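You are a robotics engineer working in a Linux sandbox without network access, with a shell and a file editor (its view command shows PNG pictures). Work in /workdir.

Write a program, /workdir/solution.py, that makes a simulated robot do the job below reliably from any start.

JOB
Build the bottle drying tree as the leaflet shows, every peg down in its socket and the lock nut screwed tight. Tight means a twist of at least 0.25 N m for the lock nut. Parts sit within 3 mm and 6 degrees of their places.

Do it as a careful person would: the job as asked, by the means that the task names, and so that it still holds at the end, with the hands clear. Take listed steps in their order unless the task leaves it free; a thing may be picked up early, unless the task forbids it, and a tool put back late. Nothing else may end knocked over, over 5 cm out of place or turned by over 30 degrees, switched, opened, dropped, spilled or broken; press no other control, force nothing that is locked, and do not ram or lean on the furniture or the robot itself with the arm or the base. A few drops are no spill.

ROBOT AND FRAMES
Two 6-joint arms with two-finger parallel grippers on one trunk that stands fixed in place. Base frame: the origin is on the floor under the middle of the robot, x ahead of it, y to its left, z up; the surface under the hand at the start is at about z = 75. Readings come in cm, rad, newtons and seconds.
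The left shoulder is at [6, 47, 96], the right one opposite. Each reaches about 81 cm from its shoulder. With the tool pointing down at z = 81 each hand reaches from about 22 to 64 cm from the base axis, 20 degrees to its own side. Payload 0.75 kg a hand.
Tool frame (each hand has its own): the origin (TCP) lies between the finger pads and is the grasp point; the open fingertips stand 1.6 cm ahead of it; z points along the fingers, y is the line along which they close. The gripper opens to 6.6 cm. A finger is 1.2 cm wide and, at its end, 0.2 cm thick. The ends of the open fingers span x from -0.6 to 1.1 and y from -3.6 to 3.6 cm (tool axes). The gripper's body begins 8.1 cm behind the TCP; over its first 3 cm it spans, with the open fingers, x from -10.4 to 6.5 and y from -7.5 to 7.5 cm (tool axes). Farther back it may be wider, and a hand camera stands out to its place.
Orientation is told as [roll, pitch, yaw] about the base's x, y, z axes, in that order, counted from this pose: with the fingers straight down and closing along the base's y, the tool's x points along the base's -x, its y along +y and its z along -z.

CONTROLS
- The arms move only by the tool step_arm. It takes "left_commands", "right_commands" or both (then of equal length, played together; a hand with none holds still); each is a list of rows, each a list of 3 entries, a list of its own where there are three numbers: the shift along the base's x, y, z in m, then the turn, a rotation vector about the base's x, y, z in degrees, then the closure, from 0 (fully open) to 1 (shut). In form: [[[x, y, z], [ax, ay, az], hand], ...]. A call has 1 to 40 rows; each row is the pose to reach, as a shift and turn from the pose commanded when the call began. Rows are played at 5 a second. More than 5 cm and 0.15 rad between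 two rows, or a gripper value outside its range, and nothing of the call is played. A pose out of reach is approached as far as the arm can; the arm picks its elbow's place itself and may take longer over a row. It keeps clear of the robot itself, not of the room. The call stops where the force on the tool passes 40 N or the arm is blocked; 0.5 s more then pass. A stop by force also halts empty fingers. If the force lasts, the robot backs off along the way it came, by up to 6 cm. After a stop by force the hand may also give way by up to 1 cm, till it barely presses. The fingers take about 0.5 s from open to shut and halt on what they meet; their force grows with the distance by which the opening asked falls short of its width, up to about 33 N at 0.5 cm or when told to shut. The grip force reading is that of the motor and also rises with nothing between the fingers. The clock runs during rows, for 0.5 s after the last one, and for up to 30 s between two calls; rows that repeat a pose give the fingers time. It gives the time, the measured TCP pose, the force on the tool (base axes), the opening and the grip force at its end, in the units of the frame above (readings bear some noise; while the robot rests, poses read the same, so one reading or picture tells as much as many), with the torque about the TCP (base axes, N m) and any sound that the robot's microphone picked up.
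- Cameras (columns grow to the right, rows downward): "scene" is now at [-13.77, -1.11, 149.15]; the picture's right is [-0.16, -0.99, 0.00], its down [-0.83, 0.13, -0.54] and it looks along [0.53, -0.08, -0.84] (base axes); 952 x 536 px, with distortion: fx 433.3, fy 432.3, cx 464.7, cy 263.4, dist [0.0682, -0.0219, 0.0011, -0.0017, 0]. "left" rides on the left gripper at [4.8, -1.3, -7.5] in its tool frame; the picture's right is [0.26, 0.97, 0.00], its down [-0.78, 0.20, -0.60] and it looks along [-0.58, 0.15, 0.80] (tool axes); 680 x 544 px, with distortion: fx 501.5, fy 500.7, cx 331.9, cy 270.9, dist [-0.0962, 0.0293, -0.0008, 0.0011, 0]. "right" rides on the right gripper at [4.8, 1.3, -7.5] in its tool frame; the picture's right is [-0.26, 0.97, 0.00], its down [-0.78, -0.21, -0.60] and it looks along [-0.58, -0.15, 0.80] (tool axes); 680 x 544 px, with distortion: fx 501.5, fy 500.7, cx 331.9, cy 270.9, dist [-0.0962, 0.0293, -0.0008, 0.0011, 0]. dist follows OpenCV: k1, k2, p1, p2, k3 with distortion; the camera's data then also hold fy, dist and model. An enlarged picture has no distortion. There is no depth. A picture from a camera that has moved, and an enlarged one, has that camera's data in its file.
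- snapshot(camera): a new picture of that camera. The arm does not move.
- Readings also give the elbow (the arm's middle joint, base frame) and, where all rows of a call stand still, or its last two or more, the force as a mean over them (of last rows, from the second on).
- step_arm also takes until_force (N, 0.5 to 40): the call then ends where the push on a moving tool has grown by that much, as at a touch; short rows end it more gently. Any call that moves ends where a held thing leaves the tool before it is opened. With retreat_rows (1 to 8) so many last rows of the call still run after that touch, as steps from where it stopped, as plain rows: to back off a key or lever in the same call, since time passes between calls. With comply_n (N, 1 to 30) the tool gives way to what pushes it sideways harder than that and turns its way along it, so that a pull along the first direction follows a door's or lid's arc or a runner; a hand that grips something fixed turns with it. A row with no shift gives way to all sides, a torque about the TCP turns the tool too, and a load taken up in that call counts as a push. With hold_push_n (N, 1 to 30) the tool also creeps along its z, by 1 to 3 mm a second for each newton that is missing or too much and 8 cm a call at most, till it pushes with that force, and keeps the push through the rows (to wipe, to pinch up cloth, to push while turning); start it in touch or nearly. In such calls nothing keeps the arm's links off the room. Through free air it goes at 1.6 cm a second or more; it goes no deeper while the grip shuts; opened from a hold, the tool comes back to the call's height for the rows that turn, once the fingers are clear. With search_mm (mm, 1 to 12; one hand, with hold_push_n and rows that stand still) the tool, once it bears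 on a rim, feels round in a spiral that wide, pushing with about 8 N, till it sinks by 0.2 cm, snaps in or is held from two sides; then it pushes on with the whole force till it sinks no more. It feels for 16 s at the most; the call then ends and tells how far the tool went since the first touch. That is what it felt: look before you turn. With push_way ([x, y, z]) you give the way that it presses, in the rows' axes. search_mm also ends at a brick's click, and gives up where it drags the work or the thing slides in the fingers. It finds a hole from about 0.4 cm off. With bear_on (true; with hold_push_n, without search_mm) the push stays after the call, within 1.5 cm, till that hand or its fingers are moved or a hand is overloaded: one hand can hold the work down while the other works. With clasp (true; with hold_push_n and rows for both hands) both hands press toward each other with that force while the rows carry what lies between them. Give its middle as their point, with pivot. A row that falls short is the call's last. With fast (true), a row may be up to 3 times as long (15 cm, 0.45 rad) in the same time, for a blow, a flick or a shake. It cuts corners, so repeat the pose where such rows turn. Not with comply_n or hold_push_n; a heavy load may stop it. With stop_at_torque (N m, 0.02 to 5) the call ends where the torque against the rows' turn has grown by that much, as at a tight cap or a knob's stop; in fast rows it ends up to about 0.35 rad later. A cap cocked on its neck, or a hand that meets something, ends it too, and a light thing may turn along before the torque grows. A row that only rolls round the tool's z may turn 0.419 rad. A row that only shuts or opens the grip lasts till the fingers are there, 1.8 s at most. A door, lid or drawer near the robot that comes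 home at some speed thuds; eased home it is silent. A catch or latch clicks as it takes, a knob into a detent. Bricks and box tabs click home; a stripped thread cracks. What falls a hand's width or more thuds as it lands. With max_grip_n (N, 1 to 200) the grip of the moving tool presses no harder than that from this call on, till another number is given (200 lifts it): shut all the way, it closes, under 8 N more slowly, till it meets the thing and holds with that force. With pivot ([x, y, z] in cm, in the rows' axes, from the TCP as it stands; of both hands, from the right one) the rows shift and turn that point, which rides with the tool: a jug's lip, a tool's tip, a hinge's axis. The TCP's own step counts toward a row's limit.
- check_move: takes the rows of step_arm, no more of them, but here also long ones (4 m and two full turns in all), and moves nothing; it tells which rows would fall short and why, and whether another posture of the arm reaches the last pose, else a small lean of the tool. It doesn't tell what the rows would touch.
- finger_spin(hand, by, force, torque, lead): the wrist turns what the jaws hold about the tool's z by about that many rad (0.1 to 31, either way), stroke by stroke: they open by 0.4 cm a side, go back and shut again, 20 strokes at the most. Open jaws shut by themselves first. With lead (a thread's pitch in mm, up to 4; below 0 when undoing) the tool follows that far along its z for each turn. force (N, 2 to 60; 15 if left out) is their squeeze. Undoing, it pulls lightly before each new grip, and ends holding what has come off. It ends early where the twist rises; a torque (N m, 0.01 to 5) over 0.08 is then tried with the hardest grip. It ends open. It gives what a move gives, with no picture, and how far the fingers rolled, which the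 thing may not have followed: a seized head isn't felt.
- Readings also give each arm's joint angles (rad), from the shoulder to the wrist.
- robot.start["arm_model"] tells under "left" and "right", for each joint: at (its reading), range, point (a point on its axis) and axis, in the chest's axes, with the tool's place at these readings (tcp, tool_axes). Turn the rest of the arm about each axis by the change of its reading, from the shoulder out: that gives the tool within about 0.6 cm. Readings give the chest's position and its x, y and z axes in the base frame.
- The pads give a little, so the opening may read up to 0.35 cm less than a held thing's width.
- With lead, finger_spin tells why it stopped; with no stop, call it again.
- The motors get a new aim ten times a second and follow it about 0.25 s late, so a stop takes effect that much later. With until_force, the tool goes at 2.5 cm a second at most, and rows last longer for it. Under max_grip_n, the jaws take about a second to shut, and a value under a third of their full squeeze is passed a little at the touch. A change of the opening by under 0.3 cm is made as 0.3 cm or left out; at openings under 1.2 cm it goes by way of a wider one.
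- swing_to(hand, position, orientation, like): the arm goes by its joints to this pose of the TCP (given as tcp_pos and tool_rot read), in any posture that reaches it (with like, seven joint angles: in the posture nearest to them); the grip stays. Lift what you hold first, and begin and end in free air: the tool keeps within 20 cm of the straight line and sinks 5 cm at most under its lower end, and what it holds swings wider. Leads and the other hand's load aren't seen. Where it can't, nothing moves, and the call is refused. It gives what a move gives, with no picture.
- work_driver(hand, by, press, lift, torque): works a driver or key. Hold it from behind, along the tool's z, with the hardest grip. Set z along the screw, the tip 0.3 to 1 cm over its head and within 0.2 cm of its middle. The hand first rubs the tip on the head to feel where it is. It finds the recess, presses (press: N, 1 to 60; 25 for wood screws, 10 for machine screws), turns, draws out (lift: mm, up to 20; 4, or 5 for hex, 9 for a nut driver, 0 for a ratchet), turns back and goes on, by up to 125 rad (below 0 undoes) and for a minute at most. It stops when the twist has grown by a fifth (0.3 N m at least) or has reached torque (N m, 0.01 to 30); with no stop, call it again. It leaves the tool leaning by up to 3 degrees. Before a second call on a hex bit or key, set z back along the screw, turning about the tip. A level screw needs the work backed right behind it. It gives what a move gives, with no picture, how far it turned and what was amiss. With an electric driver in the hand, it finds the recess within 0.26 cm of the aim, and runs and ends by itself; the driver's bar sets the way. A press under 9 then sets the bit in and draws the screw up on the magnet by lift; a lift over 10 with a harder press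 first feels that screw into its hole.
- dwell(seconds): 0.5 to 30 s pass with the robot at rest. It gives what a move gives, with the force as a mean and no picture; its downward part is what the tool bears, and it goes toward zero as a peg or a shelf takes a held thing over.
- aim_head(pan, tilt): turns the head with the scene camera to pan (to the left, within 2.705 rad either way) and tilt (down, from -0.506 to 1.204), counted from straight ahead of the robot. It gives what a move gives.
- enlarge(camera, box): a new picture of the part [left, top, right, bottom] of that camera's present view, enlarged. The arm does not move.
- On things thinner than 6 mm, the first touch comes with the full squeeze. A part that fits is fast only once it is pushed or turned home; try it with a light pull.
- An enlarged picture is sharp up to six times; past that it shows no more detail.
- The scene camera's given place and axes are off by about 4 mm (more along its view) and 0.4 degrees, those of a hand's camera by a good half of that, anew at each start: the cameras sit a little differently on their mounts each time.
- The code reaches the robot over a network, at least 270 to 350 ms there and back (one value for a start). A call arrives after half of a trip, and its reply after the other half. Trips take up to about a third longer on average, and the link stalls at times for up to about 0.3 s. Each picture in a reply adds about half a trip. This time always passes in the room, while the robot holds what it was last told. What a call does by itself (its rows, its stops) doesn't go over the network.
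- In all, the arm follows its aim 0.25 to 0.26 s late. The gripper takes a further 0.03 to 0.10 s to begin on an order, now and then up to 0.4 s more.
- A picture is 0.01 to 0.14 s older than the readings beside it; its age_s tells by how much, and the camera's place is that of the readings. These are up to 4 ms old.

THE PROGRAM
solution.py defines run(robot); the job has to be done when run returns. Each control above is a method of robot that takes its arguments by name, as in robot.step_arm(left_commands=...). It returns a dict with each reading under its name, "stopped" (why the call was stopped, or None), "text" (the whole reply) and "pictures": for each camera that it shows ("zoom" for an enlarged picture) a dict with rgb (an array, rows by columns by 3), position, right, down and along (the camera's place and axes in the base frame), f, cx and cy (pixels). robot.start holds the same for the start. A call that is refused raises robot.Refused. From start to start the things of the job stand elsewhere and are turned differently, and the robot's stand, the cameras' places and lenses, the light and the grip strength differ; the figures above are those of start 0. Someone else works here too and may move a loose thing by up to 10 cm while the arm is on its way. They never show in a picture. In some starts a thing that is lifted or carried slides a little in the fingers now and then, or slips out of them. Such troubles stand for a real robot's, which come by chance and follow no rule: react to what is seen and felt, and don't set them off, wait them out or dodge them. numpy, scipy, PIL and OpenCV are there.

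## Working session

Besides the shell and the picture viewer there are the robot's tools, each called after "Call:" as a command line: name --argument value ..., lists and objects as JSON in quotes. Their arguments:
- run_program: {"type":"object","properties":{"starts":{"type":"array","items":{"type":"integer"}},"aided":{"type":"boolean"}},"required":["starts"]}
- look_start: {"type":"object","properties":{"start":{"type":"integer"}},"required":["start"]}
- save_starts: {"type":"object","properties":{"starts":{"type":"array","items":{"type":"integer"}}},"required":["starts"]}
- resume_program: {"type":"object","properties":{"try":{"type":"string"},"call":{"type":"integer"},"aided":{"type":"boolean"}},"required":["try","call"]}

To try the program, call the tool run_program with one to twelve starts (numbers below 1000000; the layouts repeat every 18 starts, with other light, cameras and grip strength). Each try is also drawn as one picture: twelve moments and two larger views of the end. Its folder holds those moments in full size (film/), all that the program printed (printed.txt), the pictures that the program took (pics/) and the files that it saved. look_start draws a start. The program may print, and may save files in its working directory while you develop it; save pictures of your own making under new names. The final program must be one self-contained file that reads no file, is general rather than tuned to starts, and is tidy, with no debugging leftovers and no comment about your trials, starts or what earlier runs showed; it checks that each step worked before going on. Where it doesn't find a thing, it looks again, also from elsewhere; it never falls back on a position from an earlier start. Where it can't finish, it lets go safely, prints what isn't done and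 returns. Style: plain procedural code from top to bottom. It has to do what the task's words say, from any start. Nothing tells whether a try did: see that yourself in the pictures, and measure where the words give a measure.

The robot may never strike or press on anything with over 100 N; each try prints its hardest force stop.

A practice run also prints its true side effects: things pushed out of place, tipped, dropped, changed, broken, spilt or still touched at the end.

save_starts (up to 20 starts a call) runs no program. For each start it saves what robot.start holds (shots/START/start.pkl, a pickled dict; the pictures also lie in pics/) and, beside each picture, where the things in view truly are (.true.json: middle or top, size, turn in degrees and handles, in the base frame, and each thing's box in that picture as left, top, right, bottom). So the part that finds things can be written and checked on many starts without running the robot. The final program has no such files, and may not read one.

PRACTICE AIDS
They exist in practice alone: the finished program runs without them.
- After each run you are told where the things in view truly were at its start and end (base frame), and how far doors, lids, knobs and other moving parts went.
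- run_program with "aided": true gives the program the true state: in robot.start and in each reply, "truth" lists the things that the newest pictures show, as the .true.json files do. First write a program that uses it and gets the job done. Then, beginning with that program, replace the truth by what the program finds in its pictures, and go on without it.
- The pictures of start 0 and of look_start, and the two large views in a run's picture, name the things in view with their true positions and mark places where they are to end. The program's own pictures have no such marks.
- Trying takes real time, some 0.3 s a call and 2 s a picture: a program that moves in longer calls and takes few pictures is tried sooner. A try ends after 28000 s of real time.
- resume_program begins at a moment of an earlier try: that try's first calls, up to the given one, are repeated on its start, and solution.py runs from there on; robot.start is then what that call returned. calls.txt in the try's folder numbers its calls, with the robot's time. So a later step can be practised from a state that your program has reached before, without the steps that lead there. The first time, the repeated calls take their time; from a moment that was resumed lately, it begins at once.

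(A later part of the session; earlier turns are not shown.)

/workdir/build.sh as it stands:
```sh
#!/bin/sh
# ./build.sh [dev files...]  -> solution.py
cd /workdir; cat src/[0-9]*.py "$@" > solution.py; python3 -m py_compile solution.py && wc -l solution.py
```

```bash
cd /workdir && ls && wc -l src/*.py solution.py
```

```text
__pycache__
bak
build.sh
old
pics
runs
shots
solution.py
src
start0
w
    77 src/00_head.py
   167 src/10_shapes.py
    71 src/15_arm_model.py
    75 src/18_belief.py
   257 src/20_vision.py
   256 src/25_finding.py
   157 src/30_motion.py
   152 src/35_planning.py
   101 src/40_steps.py
   243 src/50_handling.py
   188 src/60_pegs.py
   154 src/70_nut.py
    81 src/80_run.py
  2090 solution.py
  4069 total
```

```bash
cd /workdir && ./build.sh w/debug.py && python -c "import ast;ast.parse(open('solution.py').read())" && tail -30 solution.py && df -h /workdir /tmp | head
```

```text
2090 solution.py
    _tb(job,arm,turn,tool); d=twist_to(a,on_post(job,0)); log('TURNED','level %.0f'%stack_top(job),'tilt %.0f'%(angle(tool[:3,2],-Z)/DEG),'stretch %.1f'%max(norm(to_wrist('right',turned(job,y)@tool)) for y in (0,turn)),'asked %.0f got %.0f eff %.2f'%(turn/DEG,d[5]/DEG,d[5]/turn),'shift',DBG['shift'][:2],'moved',d[:2],_b(job))
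_ps=plan_shift
def plan_shift(job,arm): DBG['shift']=_ps(job,arm); return DBG['shift']
_ta=twists_along
def twists_along(job,arm,poses):
    for t in _ta(job,arm,poses):
        log('TWIST %.2f'%t,'w',arm['width'],'az %.0f'%(heading(pose_of(job,arm)[:3,2])/DEG)); yield t
wrapf('present_socket',lambda job,r,hub:'%.0f'%(bearing(job,hub,r)/DEG))
wrapf('look_at_held',lambda job,r,arm,part,*a:'%s %.2f pads %s rel %s'%(part['kind'],part['match'],np.r_[(grip_of(job,arm,part)@frame(PAD))[:3,3],heading(-grip_of(job,arm,part)[:3,0])/DEG,angle(grip_of(job,arm,part)[:3,2],-Z)/DEG],_rel(job,part)))
wrapf('press',lambda job,r,arm,part,*a:_rel(job,part)+' F %s'%job['reply'][arm['hand']+'_force'])
wrapf('slip_on',lambda job,r,*a:r)
wrapf('lower_sleeve',lambda job,r,arm,part,yaw,low:'%s %.2f low %.1f %s %s'%(part['kind'],part['match'],low,_rel(job,part),_b(job)))
wrapf('seat_peg',lambda job,r,arm,peg,hub,yaw:'%.2f %s %s'%(peg['match'],_rel(job,peg,in_socket(job,hub,peg['socket'],0)),_b(job)))
wrapf('begin_stroke',lambda job,r,arm,tilt,az:'h %.2f %.0f..%.0f %s'%(nut_height(job),az[0]/DEG,az[-1]/DEG,_b(job)))
wrapf('bear',lambda job,r,arm,poses,*a,**k:'miss %s M %s w %s'%(twist_to(poses[-1],pose_of(job,arm))*[1,1,1,57.3,57.3,57.3],job['reply'][arm['hand']+'_moment'],arm['width']))
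wrapf('hunt',lambda job,r,*a:'missing %s | '%[t['kind'] for t in missing(job)]+' '.join('%s %.2f %s'%(t['kind'],t.get('match',0),np.round(pose_of(job,t)[:2,3],1)) for t in job['things'] if t['parent'] is job['board']))
_find_lost=find_lost
def dump(name,job,views,groups):
    shapes=[t.pop('shape') for t in job['all']]; d=lean(job); d['overview']={k:v for k,v in job['overview'].items() if k in('camera','focal','centre','dist','pose')}
    V=[{k:(cv2.imencode('.png',v)[1] if k=='rgb' else v) for k,v in w.items() if k in('camera','rgb','focal','centre','dist','screens','pose')} for w in views]
    pickle.dump((d,V,groups),open(name,'wb'))
    for t,s in zip(job['all'],shapes): t['shape']=s
def find_lost(job,views,enough):
    DBG['n']+=1; dump('f%03d.pkl'%DBG['n'],job,views,[]); r=_find_lost(job,views,enough); log('find_lost',DBG['n'],[t['kind'] for t in missing(job)])
_next=next_step
def next_step(job,after):
    log('STEP',progress(job)+1,after)
    if job['reply']['time_s']>3300: print('CAP'); job['tight']=True; return
    try: return _next(job,after)
    except Exception as e: log('TROUBLE',repr(e)); raise
Filesystem      Size  Used Avail Use% Mounted on
/dev/vda        252G   11G   71G  13% /
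/dev/vda        252G   11G   71G  13% /
```

Call:
run_program --starts '[43,47,50,51,52,53,37,38,41,42,49,45]'

```text
start 43: the program ran to its end; ended at 2257 s after 1013 calls; force stops 0; side effects: none; picture: runs/028_start43/film.png
truly, at the start (base frame, cm): spacer ring middle [45.1, -26.6, 77.2], turned -50.0 degrees; peg hub middle [54.0, -24.8, 78.5], turned -90.0 degrees; long peg middle [49.0, 29.2, 81.9], turned -90.0 degrees; long peg middle [49.0, 24.8, 81.9], turned -90.0 degrees; long peg middle [49.0, 20.4, 81.9], turned -90.0 degrees; long peg middle [49.0, 16.0, 81.9], turned -90.0 degrees; spacer ring middle [30.6, -40.1, 77.2], turned -51.0 degrees; peg hub middle [58.8, -37.9, 78.5], turned 40.0 degrees; long peg middle [54.5, 29.2, 81.9], turned -90.0 degrees; long peg middle [54.5, 24.8, 81.9], turned -90.0 degrees; long peg middle [54.5, 20.4, 81.9], turned -90.0 degrees; long peg middle [54.5, 16.0, 81.9], turned -90.0 degrees; spacer ring middle [30.6, -20.8, 77.2], turned -166.0 degrees; peg hub middle [40.9, -37.6, 78.5], turned -95.0 degrees; short peg middle [39.5, 29.2, 80.2], turned -90.0 degrees; short peg middle [39.5, 24.8, 80.2], turned -90.0 degrees
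truly, at the end (base frame, cm): spacer ring middle [46.3, -8.3, 79.2], turned -25.0 degrees; peg hub middle [46.3, -8.4, 95.7], turned 64.0 degrees; long peg middle [40.7, -5.8, 85.7], turned -87.0 degrees; long peg middle [43.7, -13.9, 85.7], turned 3.0 degrees; long peg middle [51.9, -10.9, 85.7], turned -87.0 degrees; long peg middle [52.1, -6.2, 92.3], turned 138.0 degrees; spacer ring middle [46.3, -8.3, 92.4], turned -116.0 degrees; peg hub middle [46.3, -8.3, 89.1], turned 65.0 degrees; long peg middle [48.8, -2.7, 85.7], turned 164.0 degrees; long peg middle [44.2, -2.6, 92.3], turned -132.0 degrees; long peg middle [40.5, -10.4, 92.3], turned -42.0 degrees; long peg middle [48.4, -14.1, 92.3], turned -110.0 degrees; spacer ring middle [46.3, -8.3, 85.8], turned -27.0 degrees; peg hub middle [46.3, -8.3, 82.5], turned -25.0 degrees; short peg middle [48.5, -3.8, 97.5], turned -179.0 degrees; short peg middle [41.7, -6.1, 97.5], turned -89.0 degrees
Step 19: the lock nut is not where it was.
The tree is built and its lock nut is tight.

start 47: the program ran to its end; ended at 2465 s after 1083 calls; force stops 0; side effects: none; picture: runs/028_start47/film.png
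truly, at the start (base frame, cm): spacer ring middle [38.8, -29.7, 77.2], turned -82.0 degrees; peg hub middle [59.0, -24.8, 78.5], turned -90.0 degrees; long peg middle [54.0, 29.2, 81.9], turned -90.0 degrees; long peg middle [54.0, 24.8, 81.9], turned -90.0 degrees; long peg middle [54.0, 20.4, 81.9], turned -90.0 degrees; long peg middle [54.0, 16.0, 81.9], turned -90.0 degrees; spacer ring middle [42.0, -20.3, 77.2], turned -80.0 degrees; peg hub middle [66.6, -38.1, 78.5], turned 83.0 degrees; long peg middle [59.5, 29.2, 81.9], turned -90.0 degrees; long peg middle [59.5, 24.8, 81.9], turned -90.0 degrees; long peg middle [59.5, 20.4, 81.9], turned -90.0 degrees; long peg middle [59.5, 16.0, 81.9], turned -90.0 degrees; spacer ring middle [35.3, -17.2, 77.2], turned 28.0 degrees; peg hub middle [43.4, -42.2, 78.5], turned 28.0 degrees; short peg middle [44.5, 29.2, 80.2], turned -90.0 degrees; short peg middle [44.5, 24.8, 80.2], turned -90.0 degrees
truly, at the end (base frame, cm): spacer ring middle [46.7, -9.5, 79.2], turned 30.0 degrees; peg hub middle [46.7, -9.4, 95.7], turned -60.0 degrees; long peg middle [49.8, -14.7, 85.7], turned -140.0 degrees; long peg middle [52.0, -6.3, 85.7], turned 148.0 degrees; long peg middle [43.6, -4.1, 85.7], turned 58.0 degrees; long peg middle [45.2, -15.4, 92.3], turned 175.0 degrees; spacer ring middle [46.7, -9.4, 92.4], turned -149.0 degrees; peg hub middle [46.7, -9.4, 89.1], turned -149.0 degrees; long peg middle [41.4, -12.6, 85.7], turned 148.0 degrees; long peg middle [52.7, -11.0, 92.3], turned 84.0 degrees; long peg middle [48.3, -3.5, 92.3], turned 35.0 degrees; long peg middle [40.8, -7.9, 92.3], turned 151.0 degrees; spacer ring middle [46.7, -9.4, 85.8], turned 30.0 degrees; peg hub middle [46.7, -9.4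, 82.5], turned 121.0 degrees; short peg middle [51.1, -6.9, 97.5], turned 148.0 degrees; short peg middle [42.3, -12.0, 97.5], turned -32.0 degrees
Step 1: the fingers have missed the spacer ring.
The tree is built and its lock nut is tight.

start 50: the program ran to its end; ended at 2339 s after 1072 calls; force stops 0; side effects: none; picture: runs/028_start50/film.png
truly, at the start (base frame, cm): spacer ring middle [35.3, -26.6, 77.2], turned 16.0 degrees; peg hub middle [54.0, -24.8, 78.5], turned -90.0 degrees; long peg middle [49.0, 29.2, 81.9], turned -90.0 degrees; long peg middle [49.0, 24.8, 81.9], turned -90.0 degrees; long peg middle [49.0, 20.4, 81.9], turned -90.0 degrees; long peg middle [49.0, 16.0, 81.9], turned -90.0 degrees; spacer ring middle [29.4, -33.3, 77.2], turned -2.0 degrees; peg hub middle [60.2, -38.9, 78.5], turned -154.0 degrees; long peg middle [54.5, 29.2, 81.9], turned -90.0 degrees; long peg middle [54.5, 24.8, 81.9], turned -90.0 degrees; long peg middle [54.5, 20.4, 81.9], turned -90.0 degrees; long peg middle [54.5, 16.0, 81.9], turned -90.0 degrees; spacer ring middle [34.6, -20.5, 77.2], turned 81.0 degrees; peg hub middle [40.1, -42.7, 78.5], turned -8.0 degrees; short peg middle [39.5, 29.2, 80.2], turned -90.0 degrees; short peg middle [39.5, 24.8, 80.2], turned -90.0 degrees
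truly, at the end (base frame, cm): spacer ring middle [47.6, -8.7, 85.8], turned -118.0 degrees; peg hub middle [47.6, -8.6, 95.7], turned -29.0 degrees; long peg middle [53.0, -11.5, 85.7], turned 90.0 degrees; long peg middle [50.4, -3.2, 85.7], turned -180.0 degrees; long peg middle [49.3, -14.5, 92.3], turned 44.0 degrees; long peg middle [44.7, -14.1, 85.7], turned 0.0 degrees; spacer ring middle [47.6, -8.6, 92.4], turned -28.0 degrees; peg hub middle [47.6, -8.6, 89.1], turned 62.0 degrees; long peg middle [42.1, -5.8, 85.7], turned -109.0 degrees; long peg middle [53.5, -6.9, 92.3], turned 134.0 degrees; long peg middle [45.8, -2.7, 92.3], turned -136.0 degrees; long peg middle [41.7, -10.4, 92.3], turned -46.0 degrees; spacer ring middle [47.6, -8.7, 79.2], turned -27.0 degrees; peg hub middle [47.6, -8.7, 82.5], turned -118.0 degrees; short peg middle [50.0, -4.2, 97.5], turned 179.0 degrees; short peg middle [43.1, -6.2, 97.5], turned -91.0 degrees
The tree is built and its lock nut is tight.

start 51: the program ran to its end; ended at 2202 s after 936 calls; force stops 0; side effects: none; picture: runs/028_start51/film.png
truly, at the start (base frame, cm): spacer ring middle [54.9, -34.9, 77.2], turned 92.0 degrees; peg hub middle [54.0, -24.8, 78.5], turned -90.0 degrees; long peg middle [49.0, 29.2, 81.9], turned -90.0 degrees; long peg middle [49.0, 24.8, 81.9], turned -90.0 degrees; long peg middle [49.0, 20.4, 81.9], turned -90.0 degrees; long peg middle [49.0, 16.0, 81.9], turned -90.0 degrees; spacer ring middle [35.9, -24.8, 77.2], turned 96.0 degrees; peg hub middle [51.1, -42.0, 78.5], turned 2.0 degrees; long peg middle [54.5, 29.2, 81.9], turned -90.0 degrees; long peg middle [54.5, 24.8, 81.9], turned -90.0 degrees; long peg middle [54.5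, 20.4, 81.9], turned -90.0 degrees; long peg middle [54.5, 16.0, 81.9], turned -90.0 degrees; spacer ring middle [29.4, -36.6, 77.2], turned 140.0 degrees; peg hub middle [39.0, -35.8, 78.5], turned -90.0 degrees; short peg middle [39.5, 29.2, 80.2], turned -90.0 degrees; short peg middle [39.5, 24.8, 80.2], turned -90.0 degrees
truly, at the end (base frame, cm): spacer ring middle [47.5, -8.5, 92.4], turned 125.0 degrees; peg hub middle [47.5, -8.5, 95.7], turned 35.0 degrees; long peg middle [52.4, -4.7, 85.7], turned -44.0 degrees; long peg middle [43.8, -3.5, 85.7], turned 65.0 degrees; long peg middle [53.5, -9.5, 92.3], turned 108.0 degrees; long peg middle [51.2, -13.3, 85.7], turned 65.0 degrees; spacer ring middle [47.5, -8.5, 79.2], turned 36.0 degrees; peg hub middle [47.5, -8.5, 89.1], turned 125.0 degrees; long peg middle [42.6, -12.2, 85.7], turned -44.0 degrees; long peg middle [48.5, -2.4, 92.3], turned -162.0 degrees; long peg middle [41.4, -7.4, 92.3], turned -72.0 degrees; long peg middle [46.4, -14.5, 92.3], turned 18.0 degrees; spacer ring middle [47.5, -8.5, 85.8], turned -145.0 degrees; peg hub middle [47.5, -8.4, 82.5], turned -143.0 degrees; short peg middle [51.7, -5.6, 97.5], turned 153.0 degrees; short peg middle [44.6, -4.3, 97.5], turned -117.0 degrees
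The tree is built and its lock nut is tight.

start 52: the program ran to its end; ended at 2372 s after 1017 calls; force stops 0; side effects: none; picture: runs/028_start52/film.png
truly, at the start (base frame, cm): spacer ring middle [30.9, -20.3, 77.2], turned 170.0 degrees; peg hub middle [52.6, -32.7, 78.5], turned 87.0 degrees; long peg middle [49.0, 19.2, 81.9], turned -90.0 degrees; long peg middle [49.0, 14.8, 81.9], turned -90.0 degrees; long peg middle [49.0, 10.4, 81.9], turned -90.0 degrees; long peg middle [49.0, 6.0, 81.9], turned -90.0 degrees; spacer ring middle [61.5, -45.9, 77.2], turned 18.0 degrees; peg hub middle [44.3, -44.6, 78.5], turned 19.0 degrees; long peg middle [54.5, 19.2, 81.9], turned -90.0 degrees; long peg middle [54.5, 14.8, 81.9], turned -90.0 degrees; long peg middle [54.5, 10.4, 81.9], turned -90.0 degrees; long peg middle [54.5, 6.0, 81.9], turned -90.0 degrees; spacer ring middle [43.4, -54.5, 76.7], turned -9.0 degrees; peg hub middle [32.4, -51.4, 78.5], turned -106.0 degrees; short peg middle [39.5, 19.2, 80.2], turned -90.0 degrees; short peg middle [39.5, 14.8, 80.2], turned -90.0 degrees
truly, at the end (base frame, cm): spacer ring middle [47.1, -9.3, 92.4], turned -33.0 degrees; peg hub middle [47.1, -9.3, 82.5], turned 57.0 degrees; long peg middle [52.2, -12.6, 85.7], turned 133.0 degrees; long peg middle [50.4, -4.1, 85.7], turned 175.0 degrees; long peg middle [43.7, -14.5, 85.7], turned 156.0 degrees; long peg middle [53.1, -8.0, 92.3], turned 152.0 degrees; spacer ring middle [47.0, -9.4, 79.2], turned -123.0 degrees; peg hub middle [47.1, -9.3, 89.1], turned -123.0 degrees; long peg middle [41.9, -6.0, 85.7], turned 48.0 degrees; long peg middle [48.3, -15.3, 92.3], turned -92.0 degrees; long peg middle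 [45.8, -3.3, 92.3], turned -92.0 degrees; long peg middle [41.0, -10.6, 92.3], turned -128.0 degrees; spacer ring middle [47.0, -9.3, 85.8], turned -123.0 degrees; peg hub middle [47.1, -9.3, 95.7], turned 57.0 degrees; short peg middle [44.3, -13.5, 97.5], turned 6.0 degrees; short peg middle [51.3, -12.1, 97.5], turned 85.0 degrees
Step 14: the red hub is not where it was.
The tree is built and its lock nut is tight.

start 53: the program ran to its end; ended at 2311 s after 1003 calls; force stops 0; side effects: none; picture: runs/028_start53/film.png
truly, at the start (base frame, cm): spacer ring middle [48.3, -44.6, 76.7], turned 35.0 degrees; peg hub middle [58.0, -24.3, 78.5], turned -18.0 degrees; long peg middle [54.0, 29.2, 81.9], turned -90.0 degrees; long peg middle [54.0, 24.8, 81.9], turned -90.0 degrees; long peg middle [54.0, 20.4, 81.9], turned -90.0 degrees; long peg middle [54.0, 16.0, 81.9], turned -90.0 degrees; spacer ring middle [34.7, -36.7, 77.2], turned -176.0 degrees; peg hub middle [66.2, -38.0, 78.5], turned 152.0 degrees; long peg middle [59.5, 29.2, 81.9], turned -90.0 degrees; long peg middle [59.5, 24.8, 81.9], turned -90.0 degrees; long peg middle [59.5, 20.4, 81.9], turned -90.0 degrees; long peg middle [59.5, 16.0, 81.9], turned -90.0 degrees; spacer ring middle [33.6, -28.4, 77.2], turned 108.0 degrees; peg hub middle [44.0, -35.8, 78.5], turned -90.0 degrees; short peg middle [44.5, 29.2, 80.2], turned -90.0 degrees; short peg middle [44.5, 24.8, 80.2], turned -90.0 degrees
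truly, at the end (base frame, cm): spacer ring middle [51.3, -9.9, 85.8], turned 51.0 degrees; peg hub middle [51.3, -9.9, 95.7], turned 141.0 degrees; long peg middle [55.1, -5.0, 85.7], turned 151.0 degrees; long peg middle [46.5, -6.0, 85.7], turned -101.0 degrees; long peg middle [47.5, -14.7, 85.7], turned -10.0 degrees; long peg middle [57.4, -9.1, 92.3], turned 125.0 degrees; spacer ring middle [51.3, -9.9, 92.4], turned -129.0 degrees; peg hub middle [51.3, -9.9, 89.1], turned 53.0 degrees; long peg middle [56.2, -13.7, 85.7], turned -119.0 degrees; long peg middle [50.5, -3.8, 92.3], turned -145.0 degrees; long peg middle [45.2, -10.7, 92.3], turned -55.0 degrees; long peg middle [52.1, -16.0, 92.3], turned 35.0 degrees; spacer ring middle [51.3, -9.8, 79.2], turned 52.0 degrees; peg hub middle [51.3, -9.9, 82.5], turned -128.0 degrees; short peg middle [55.3, -13.0, 97.5], turned 79.0 degrees; short peg middle [54.5, -5.9, 97.5], turned 169.0 degrees
The tree is built and its lock nut is tight.

start 37: the program ran to its end; ended at 2182 s after 965 calls; force stops 0; side effects: none; picture: runs/028_start37/film.png
truly, at the start (base frame, cm): spacer ring middle [31.1, -12.2, 77.2], turned -19.0 degrees; peg hub middle [54.0, -24.8, 78.5], turned -90.0 degrees; long peg middle [49.0, 29.2, 81.9], turned -90.0 degrees; long peg middle [49.0, 24.8, 81.9], turned -90.0 degrees; long peg middle [49.0, 20.4, 81.9], turned -90.0 degrees; long peg middle [49.0, 16.0, 81.9], turned -90.0 degrees; spacer ring middle [45.5, -25.6, 77.2], turned -110.0 degrees; peg hub middle [52.8, -40.6, 78.5], turned -134.0 degrees; long peg middle [54.5, 29.2, 81.9], turned -90.0 degrees; long peg middle [54.5, 24.8, 81.9], turned -90.0 degrees; long peg middle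 [54.5, 20.4, 81.9], turned -90.0 degrees; long peg middle [54.5, 16.0, 81.9], turned -90.0 degrees; spacer ring middle [30.2, -31.5, 77.2], turned 123.0 degrees; peg hub middle [36.7, -42.2, 78.5], turned 93.0 degrees; short peg middle [39.5, 29.2, 80.2], turned -90.0 degrees; short peg middle [39.5, 24.8, 80.2], turned -90.0 degrees
truly, at the end (base frame, cm): spacer ring middle [45.8, -10.0, 85.8], turned -34.0 degrees; peg hub middle [45.8, -10.0, 82.5], turned -34.0 degrees; long peg middle [40.6, -6.6, 85.7], turned -115.0 degrees; long peg middle [42.4, -15.2, 85.7], turned -6.0 degrees; long peg middle [50.9, -13.4, 85.7], turned 84.0 degrees; long peg middle [51.8, -8.9, 92.3], turned -52.0 degrees; spacer ring middle [45.7, -10.0, 79.2], turned -34.0 degrees; peg hub middle [45.8, -10.0, 89.1], turned -124.0 degrees; long peg middle [49.2, -4.9, 85.7], turned 155.0 degrees; long peg middle [44.7, -4.0, 92.3], turned -142.0 degrees; long peg middle [39.8, -11.2, 92.3], turned -52.0 degrees; long peg middle [46.9, -16.1, 92.3], turned 39.0 degrees; spacer ring middle [45.8, -10.0, 92.4], turned -34.0 degrees; peg hub middle [45.8, -10.0, 95.7], turned -35.0 degrees; short peg middle [48.7, -5.8, 97.5], turned 173.0 degrees; short peg middle [41.6, -7.1, 97.5], turned -97.0 degrees
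The tree is built and its lock nut is tight.

start 38: the program ran to its end; ended at 2227 s after 966 calls; force stops 0; side effects: none; picture: runs/028_start38/film.png
truly, at the start (base frame, cm): spacer ring middle [52.2, -29.7, 77.2], turned 97.0 degrees; peg hub middle [71.0, -41.2, 78.5], turned -6.0 degrees; long peg middle [59.0, 29.2, 81.9], turned -90.0 degrees; long peg middle [59.0, 24.8, 81.9], turned -90.0 degrees; long peg middle [59.0, 20.4, 81.9], turned -90.0 degrees; long peg middle [59.0, 16.0, 81.9], turned -90.0 degrees; spacer ring middle [59.5, -21.8, 77.2], turned 98.0 degrees; peg hub middle [58.0, -46.8, 77.3], turned -5.0 degrees; long peg middle [64.5, 29.2, 81.9], turned -90.0 degrees; long peg middle [64.5, 24.8, 81.9], turned -90.0 degrees; long peg middle [64.5, 20.4, 81.9], turned -90.0 degrees; long peg middle [64.5, 16.0, 81.9], turned -90.0 degrees; spacer ring middle [60.6, -33.1, 77.2], turned -1.0 degrees; peg hub middle [43.5, -42.2, 78.5], turned 48.0 degrees; short peg middle [49.5, 29.2, 80.2], turned -90.0 degrees; short peg middle [49.5, 24.8, 80.2], turned -90.0 degrees
truly, at the end (base frame, cm): spacer ring middle [51.4, -11.7, 79.2], turned 43.0 degrees; peg hub middle [51.4, -11.7, 95.7], turned 42.0 degrees; long peg middle [55.9, -7.6, 85.8], turned -12.0 degrees; long peg middle [47.2, -7.1, 85.7], turned 70.0 degrees; long peg middle [46.8, -15.8, 85.7], turned -178.0 degrees; long peg middle [51.2, -17.8, 92.3], turned 26.0 degrees; spacer ring middle [51.4, -11.7, 92.4], turned 133.0 degrees; peg hub middle [51.4, -11.7, 89.1], turned 133.0 degrees; long peg middle [55.5, -16.2, 85.7], turned 92.0 degrees; long peg middle [57.6, -11.9, 92.3], turned 39.0 degrees; long peg middle [51.6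, -5.5, 92.3], turned 169.0 degrees; long peg middle [45.3, -11.5, 92.3], turned -120.0 degrees; spacer ring middle [51.4, -11.7, 85.8], turned -137.0 degrees; peg hub middle [51.4, -11.7, 82.5], turned -138.0 degrees; short peg middle [47.6, -15.1, 97.5], turned -39.0 degrees; short peg middle [54.8, -15.4, 97.5], turned 70.0 degrees
Step 1: the fingers have missed the spacer ring.
The tree is built and its lock nut is tight.

start 41: the program ran to its end; ended at 2352 s after 1023 calls; force stops 0; side effects: none; picture: runs/028_start41/film.png
truly, at the start (base frame, cm): spacer ring middle [29.6, -38.3, 77.2], turned 30.0 degrees; peg hub middle [52.5, -30.4, 78.5], turned -24.0 degrees; long peg middle [49.0, 29.2, 81.9], turned -90.0 degrees; long peg middle [49.0, 24.8, 81.9], turned -90.0 degrees; long peg middle [49.0, 20.4, 81.9], turned -90.0 degrees; long peg middle [49.0, 16.0, 81.9], turned -90.0 degrees; spacer ring middle [29.0, -31.5, 77.2], turned -106.0 degrees; peg hub middle [49.2, -45.8, 77.8], turned 170.0 degrees; long peg middle [54.5, 29.2, 81.9], turned -90.0 degrees; long peg middle [54.5, 24.8, 81.9], turned -90.0 degrees; long peg middle [54.5, 20.4, 81.9], turned -90.0 degrees; long peg middle [54.5, 16.0, 81.9], turned -90.0 degrees; spacer ring middle [29.6, -21.0, 77.2], turned 46.0 degrees; peg hub middle [39.0, -35.8, 78.5], turned -90.0 degrees; short peg middle [39.5, 29.2, 80.2], turned -90.0 degrees; short peg middle [39.5, 24.8, 80.2], turned -90.0 degrees
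truly, at the end (base frame, cm): spacer ring middle [46.9, -9.6, 92.4], turned -136.0 degrees; peg hub middle [46.9, -9.6, 95.7], turned -46.0 degrees; long peg middle [51.2, -14.0, 85.7], turned 72.0 degrees; long peg middle [51.2, -5.3, 85.7], turned 162.0 degrees; long peg middle [42.5, -5.2, 85.7], turned -108.0 degrees; long peg middle [46.8, -15.8, 92.3], turned 27.0 degrees; spacer ring middle [46.9, -9.6, 85.8], turned -45.0 degrees; peg hub middle [46.9, -9.6, 89.1], turned 44.0 degrees; long peg middle [42.5, -13.9, 85.7], turned -36.0 degrees; long peg middle [53.0, -9.7, 92.3], turned 117.0 degrees; long peg middle [46.9, -3.5, 92.3], turned 27.0 degrees; long peg middle [40.7, -9.5, 92.3], turned -63.0 degrees; spacer ring middle [46.9, -9.6, 79.2], turned 45.0 degrees; peg hub middle [46.9, -9.6, 82.5], turned 135.0 degrees; short peg middle [50.5, -6.1, 97.5], turned 161.0 degrees; short peg middle [43.4, -5.9, 97.5], turned -109.0 degrees
The tree is built and its lock nut is tight.

start 42: the program ran to its end; ended at 2441 s after 1077 calls; force stops 0; side effects: none; picture: runs/028_start42/film.png
truly, at the start (base frame, cm): spacer ring middle [51.2, -45.3, 76.6], turned 65.0 degrees; peg hub middle [64.0, -24.8, 78.5], turned -90.0 degrees; long peg middle [59.0, 29.2, 81.9], turned -90.0 degrees; long peg middle [59.0, 24.8, 81.9], turned -90.0 degrees; long peg middle [59.0, 20.4, 81.9], turned -90.0 degrees; long peg middle [59.0, 16.0, 81.9], turned -90.0 degrees; spacer ring middle [45.0, -23.8, 77.2], turned -90.0 degrees; peg hub middle [64.9, -39.1, 78.5], turned -36.0 degrees; long peg middle [64.5, 29.2, 81.9], turned -90.0 degrees; long peg middle [64.5, 24.8, 81.9], turned -90.0 degrees; long peg middle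 [64.5, 20.4, 81.9], turned -90.0 degrees; long peg middle [64.5, 16.0, 81.9], turned -90.0 degrees; spacer ring middle [40.3, -32.3, 77.2], turned 110.0 degrees; peg hub middle [49.0, -35.8, 78.5], turned -90.0 degrees; short peg middle [49.5, 29.2, 80.2], turned -90.0 degrees; short peg middle [49.5, 24.8, 80.2], turned -90.0 degrees
truly, at the end (base frame, cm): spacer ring middle [50.7, -9.5, 85.8], turned 50.0 degrees; peg hub middle [50.7, -9.4, 95.7], turned 50.0 degrees; long peg middle [54.6, -4.7, 85.7], turned -11.0 degrees; long peg middle [45.9, -5.6, 85.7], turned 101.0 degrees; long peg middle [46.8, -14.2, 85.7], turned -143.0 degrees; long peg middle [56.8, -8.8, 92.3], turned -112.0 degrees; spacer ring middle [50.8, -9.5, 79.2], turned -128.0 degrees; peg hub middle [50.7, -9.4, 89.1], turned -129.0 degrees; long peg middle [55.5, -13.3, 85.7], turned -157.0 degrees; long peg middle [50.1, -3.3, 92.3], turned 158.0 degrees; long peg middle [44.6, -10.0, 92.3], turned -35.0 degrees; long peg middle [51.3, -15.6, 92.3], turned 33.0 degrees; spacer ring middle [50.7, -9.4, 92.4], turned 140.0 degrees; peg hub middle [50.7, -9.5, 82.5], turned -129.0 degrees; short peg middle [54.6, -12.7, 97.5], turned 59.0 degrees; short peg middle [47.5, -13.3, 97.5], turned -12.0 degrees
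The tree is built and its lock nut is tight.

start 49: the program ran to its end; ended at 1965 s after 923 calls; force stops 0; side effects: none; picture: runs/028_start49/film.png
truly, at the start (base frame, cm): spacer ring middle [45.1, -28.8, 77.2], turned 0.0 degrees; peg hub middle [54.0, -24.8, 78.5], turned -90.0 degrees; long peg middle [49.0, 29.2, 81.9], turned -90.0 degrees; long peg middle [49.0, 24.8, 81.9], turned -90.0 degrees; long peg middle [49.0, 20.4, 81.9], turned -90.0 degrees; long peg middle [49.0, 16.0, 81.9], turned -90.0 degrees; spacer ring middle [29.8, -30.3, 77.2], turned 45.0 degrees; peg hub middle [47.1, -45.7, 77.7], turned 148.0 degrees; long peg middle [54.5, 29.2, 81.9], turned -90.0 degrees; long peg middle [54.5, 24.8, 81.9], turned -90.0 degrees; long peg middle [54.5, 20.4, 81.9], turned -90.0 degrees; long peg middle [54.5, 16.0, 81.9], turned -90.0 degrees; spacer ring middle [38.4, -30.7, 77.2], turned -100.0 degrees; peg hub middle [33.5, -40.2, 78.5], turned 107.0 degrees; short peg middle [39.5, 29.2, 80.2], turned -90.0 degrees; short peg middle [39.5, 24.8, 80.2], turned -90.0 degrees
truly, at the end (base frame, cm): spacer ring middle [47.5, -9.5, 85.8], turned -33.0 degrees; peg hub middle [47.5, -9.5, 82.5], turned -121.0 degrees; long peg middle [50.7, -4.3, 85.7], turned -4.0 degrees; long peg middle [42.3, -6.3, 85.7], turned -94.0 degrees; long peg middle [44.3, -14.8, 85.7], turned -4.0 degrees; long peg middle [48.9, -15.5, 92.3], turned -140.0 degrees; spacer ring middle [47.6, -9.5, 92.4], turned -123.0 degrees; peg hub middle [47.5, -9.5, 89.1], turned -32.0 degrees; long peg middle [52.8, -12.7, 85.7], turned 68.0 degrees; long peg middle [53.6, -8.2, 92.3], turned 130.0 degrees; long peg middle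 [46.2, -3.5, 92.3], turned -140.0 degrees; long peg middle [41.5, -10.9, 92.3], turned -50.0 degrees; spacer ring middle [47.5, -9.5, 79.2], turned -122.0 degrees; peg hub middle [47.5, -9.6, 95.7], turned -32.0 degrees; short peg middle [50.3, -5.3, 97.5], turned 175.0 degrees; short peg middle [43.3, -6.8, 97.5], turned -95.0 degrees
Step 19: there is no clear way for the right arm.
Step 19: there is no clear way for the right arm.
Step 19: there is no clear way for the right arm.
Step 19: there is no clear way for the right arm.
Step 19: there is no clear way for the right arm.
Not fitted: lock nut.
The lock nut is not tight.

start 45: the program ran to its end; ended at 2289 s after 989 calls; force stops 0; side effects: none; picture: runs/028_start45/film.png
truly, at the start (base frame, cm): spacer ring middle [44.3, -21.9, 77.2], turned -54.0 degrees; peg hub middle [54.0, -19.8, 78.5], turned -90.0 degrees; long peg middle [49.0, 34.2, 81.9], turned -90.0 degrees; long peg middle [49.0, 29.8, 81.9], turned -90.0 degrees; long peg middle [49.0, 25.4, 81.9], turned -90.0 degrees; long peg middle [49.0, 21.0, 81.9], turned -90.0 degrees; spacer ring middle [44.3, -31.9, 77.2], turned 25.0 degrees; peg hub middle [55.2, -35.1, 78.5], turned 6.0 degrees; long peg middle [54.5, 34.2, 81.9], turned -90.0 degrees; long peg middle [54.5, 29.8, 81.9], turned -90.0 degrees; long peg middle [54.5, 25.4, 81.9], turned -90.0 degrees; long peg middle [54.5, 21.0, 81.9], turned -90.0 degrees; spacer ring middle [30.6, -16.6, 77.2], turned 95.0 degrees; peg hub middle [32.1, -29.9, 78.5], turned 165.0 degrees; short peg middle [39.5, 34.2, 80.2], turned -90.0 degrees; short peg middle [39.5, 29.8, 80.2], turned -90.0 degrees
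truly, at the end (base frame, cm): spacer ring middle [46.4, -9.8, 79.2], turned 135.0 degrees; peg hub middle [46.4, -9.8, 95.7], turned -45.0 degrees; long peg middle [50.7, -14.2, 85.7], turned 53.0 degrees; long peg middle [50.9, -5.5, 85.7], turned 143.0 degrees; long peg middle [42.2, -5.4, 85.7], turned -108.0 degrees; long peg middle [46.4, -16.0, 92.3], turned 27.0 degrees; spacer ring middle [46.4, -9.8, 92.4], turned -135.0 degrees; peg hub middle [46.4, -9.8, 89.1], turned 44.0 degrees; long peg middle [42.0, -14.1, 85.7], turned -37.0 degrees; long peg middle [52.6, -9.9, 92.3], turned 98.0 degrees; long peg middle [46.5, -3.6, 92.3], turned -153.0 degrees; long peg middle [40.3, -9.7, 92.3], turned -63.0 degrees; spacer ring middle [46.4, -9.8, 85.8], turned 136.0 degrees; peg hub middle [46.4, -9.8, 82.5], turned -136.0 degrees; short peg middle [42.9, -6.2, 97.5], turned -126.0 degrees; short peg middle [50.0, -13.4, 97.5], turned 54.0 degrees
The tree is built and its lock nut is tight.
```

```bash
cd /workdir && grep -n -A40 "STEP 19" runs/028_start49/log.txt | cut -c1-220 | head -90
```

```text
855:[ 1908  5240] STEP 19 False
856-[ 1918  5253] travel left tcp [ 28.14  56.09 108.12] miss [0.14 0.09 0.12] [ 0.22  0.13 -0.18] F [11.7, 3.6, 4.6] M [0.25, -0.32, 0.05] w 2.98 lead [ -2 -26   5  -1   5  -1] --+++-
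857-[ 1923  5259] travel right tcp [ 28.06 -56.09 108.17] miss [ 0.06 -0.09  0.17] [-0.21 -0.12  0.18] F [3.5, -1.5, -3.6] M [0.02, -0.12, 0.01] w 6.6 lead [  2 -23  -9  -1   2   4] ---++-
858-[ 1923  5259] PLAN_NUT right nut [41.69 10.49 75.95] az 75 tilt 35 cpu 0.2
859-[ 1925  5261] set_grip right tcp [ 28.07 -56.09 108.2 ]  F [2.6, -1.4, -3.3] M [0.07, -0.05, 0.01] w 6.6 lead [  1 -23  -8  -1   1   4] ---++-
860-[ 1928  5267] travel left tcp [ 28.06  56.01 108.05] miss [0.06 0.01 0.05] [ 0.1  -0.04 -0.06] F [9.5, 2.8, 6.6] M [-0.03, 0.35, 0.02] w 2.98 lead [ -4 -25   5   0  -6  -3] --++--
861-[ 1928  5267] TROUBLE Trouble('there is no clear way for the right arm')
862:[ 1928  5267] STEP 19 True
863-[ 1928  5283] find_lost 122 []
864-[ 1928  5283] HUNT missing [] | base 0.84 [47.4 -9.7] leaflet 0.80 [60.8 -5.5] nut 0.82 [41.7 10.5] long rack 0.83 [51.7 22.3] short rack 0.72 [39.5 22.4] cpu 2.8
865-[ 1928  5283] PLAN_NUT right nut [41.72 10.49 75.95] az 75 tilt 35 cpu 0.2
866-[ 1934  5290] set_grip right tcp [ 28.08 -56.12 108.36]  F [3.2, -1.3, -0.7] M [0.01, -0.08, 0.02] w 6.6 lead [  2 -20  -5  -1   1   4] ---++-
867-[ 1937  5294] travel left tcp [ 28.05  56.06 107.94] miss [ 0.05  0.06 -0.06] [ 0.1  -0.03 -0.07] F [-0.2, 0.0, 6.4] M [-0.14, 0.33, -0.05] w 2.98 lead [ 4  2  1  1 -2  6] ++++-+
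868-[ 1937  5295] TROUBLE Trouble('there is no clear way for the right arm')
869:[ 1937  5295] STEP 19 True
870-[ 1937  5309] find_lost 123 []
871-[ 1937  5309] HUNT missing [] | base 0.85 [47.4 -9.7] leaflet 0.80 [60.8 -5.5] nut 0.82 [41.7 10.5] long rack 0.83 [51.7 22.3] short rack 0.72 [39.5 22.4] cpu 2.9
872-[ 1937  5309] PLAN_NUT right nut [41.72 10.49 75.95] az 75 tilt 35 cpu 0.2
873-[ 1943  5315] set_grip right tcp [ 28.07 -56.13 108.43]  F [2.0, -1.2, 0.3] M [0.08, -0.01, 0.07] w 6.6 lead [  2 -19  -4   1   0   3] ---++-
874-[ 1946  5320] travel left tcp [ 27.87  56.   107.96] miss [-0.13 -0.   -0.04] [-0.19  0.41  0.12] F [1.8, -0.2, -6.6] M [0.07, -0.19, -0.05] w 2.98 lead [ -1 -26 -13   0   0   4] ---+++
875-[ 1946  5321] TROUBLE Trouble('there is no clear way for the right arm')
876:[ 1946  5321] STEP 19 True
877-[ 1946  5335] find_lost 124 []
878-[ 1946  5335] HUNT missing [] | base 0.85 [47.4 -9.7] leaflet 0.80 [60.8 -5.5] nut 0.82 [41.7 10.5] long rack 0.83 [51.7 22.3] short rack 0.72 [39.5 22.4] cpu 3.0
879-[ 1946  5335] PLAN_NUT right nut [41.73 10.49 75.95] az 75 tilt 35 cpu 0.2
880-[ 1953  5341] set_grip right tcp [ 28.05 -56.12 108.48]  F [3.2, -1.0, -0.1] M [0.02, -0.07, 0.01] w 6.6 lead [  1 -18  -3   2   0   3] ---++-
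881-[ 1956  5347] travel left tcp [ 28.05  55.99 107.85] miss [ 0.05 -0.01 -0.15] [-0.01 -0.08  0.1 ] F [-0.3, 1.0, 6.2] M [-0.14, 0.32, 0.03] w 2.98 lead [ 3  2 -1  0  0  3] ++++-+
882-[ 1956  5348] TROUBLE Trouble('there is no clear way for the right arm')
883:[ 1956  5348] STEP 19 True
884-[ 1956  5364] find_lost 125 []
885-[ 1956  5364] HUNT missing [] | base 0.85 [47.4 -9.7] leaflet 0.80 [60.8 -5.5] nut 0.82 [41.7 10.5] long rack 0.83 [51.7 22.3] short rack 0.72 [39.5 22.4] cpu 3.2
886-[ 1956  5365] PLAN_NUT right nut [41.73 10.49 75.95] az 75 tilt 35 cpu 0.2
887-[ 1962  5372] set_grip right tcp [ 28.04 -56.11 108.5 ]  F [1.6, -1.2, 0.6] M [0.02, -0.02, 0.03] w 6.6 lead [  1 -16  -4   2   1   2] ---++-
888-[ 1965  5378] travel left tcp [ 28.08  56.02 108.  ] miss [ 0.08  0.02 -0.  ] [-0.05  0.04 -0.29] F [2.6, 0.3, -7.6] M [0.19, -0.29, 0.07] w 2.98 lead [  4 -29 -10   0   2   4] +--++-
889-[ 1965  5379] TROUBLE Trouble('there is no clear way for the right arm')
```

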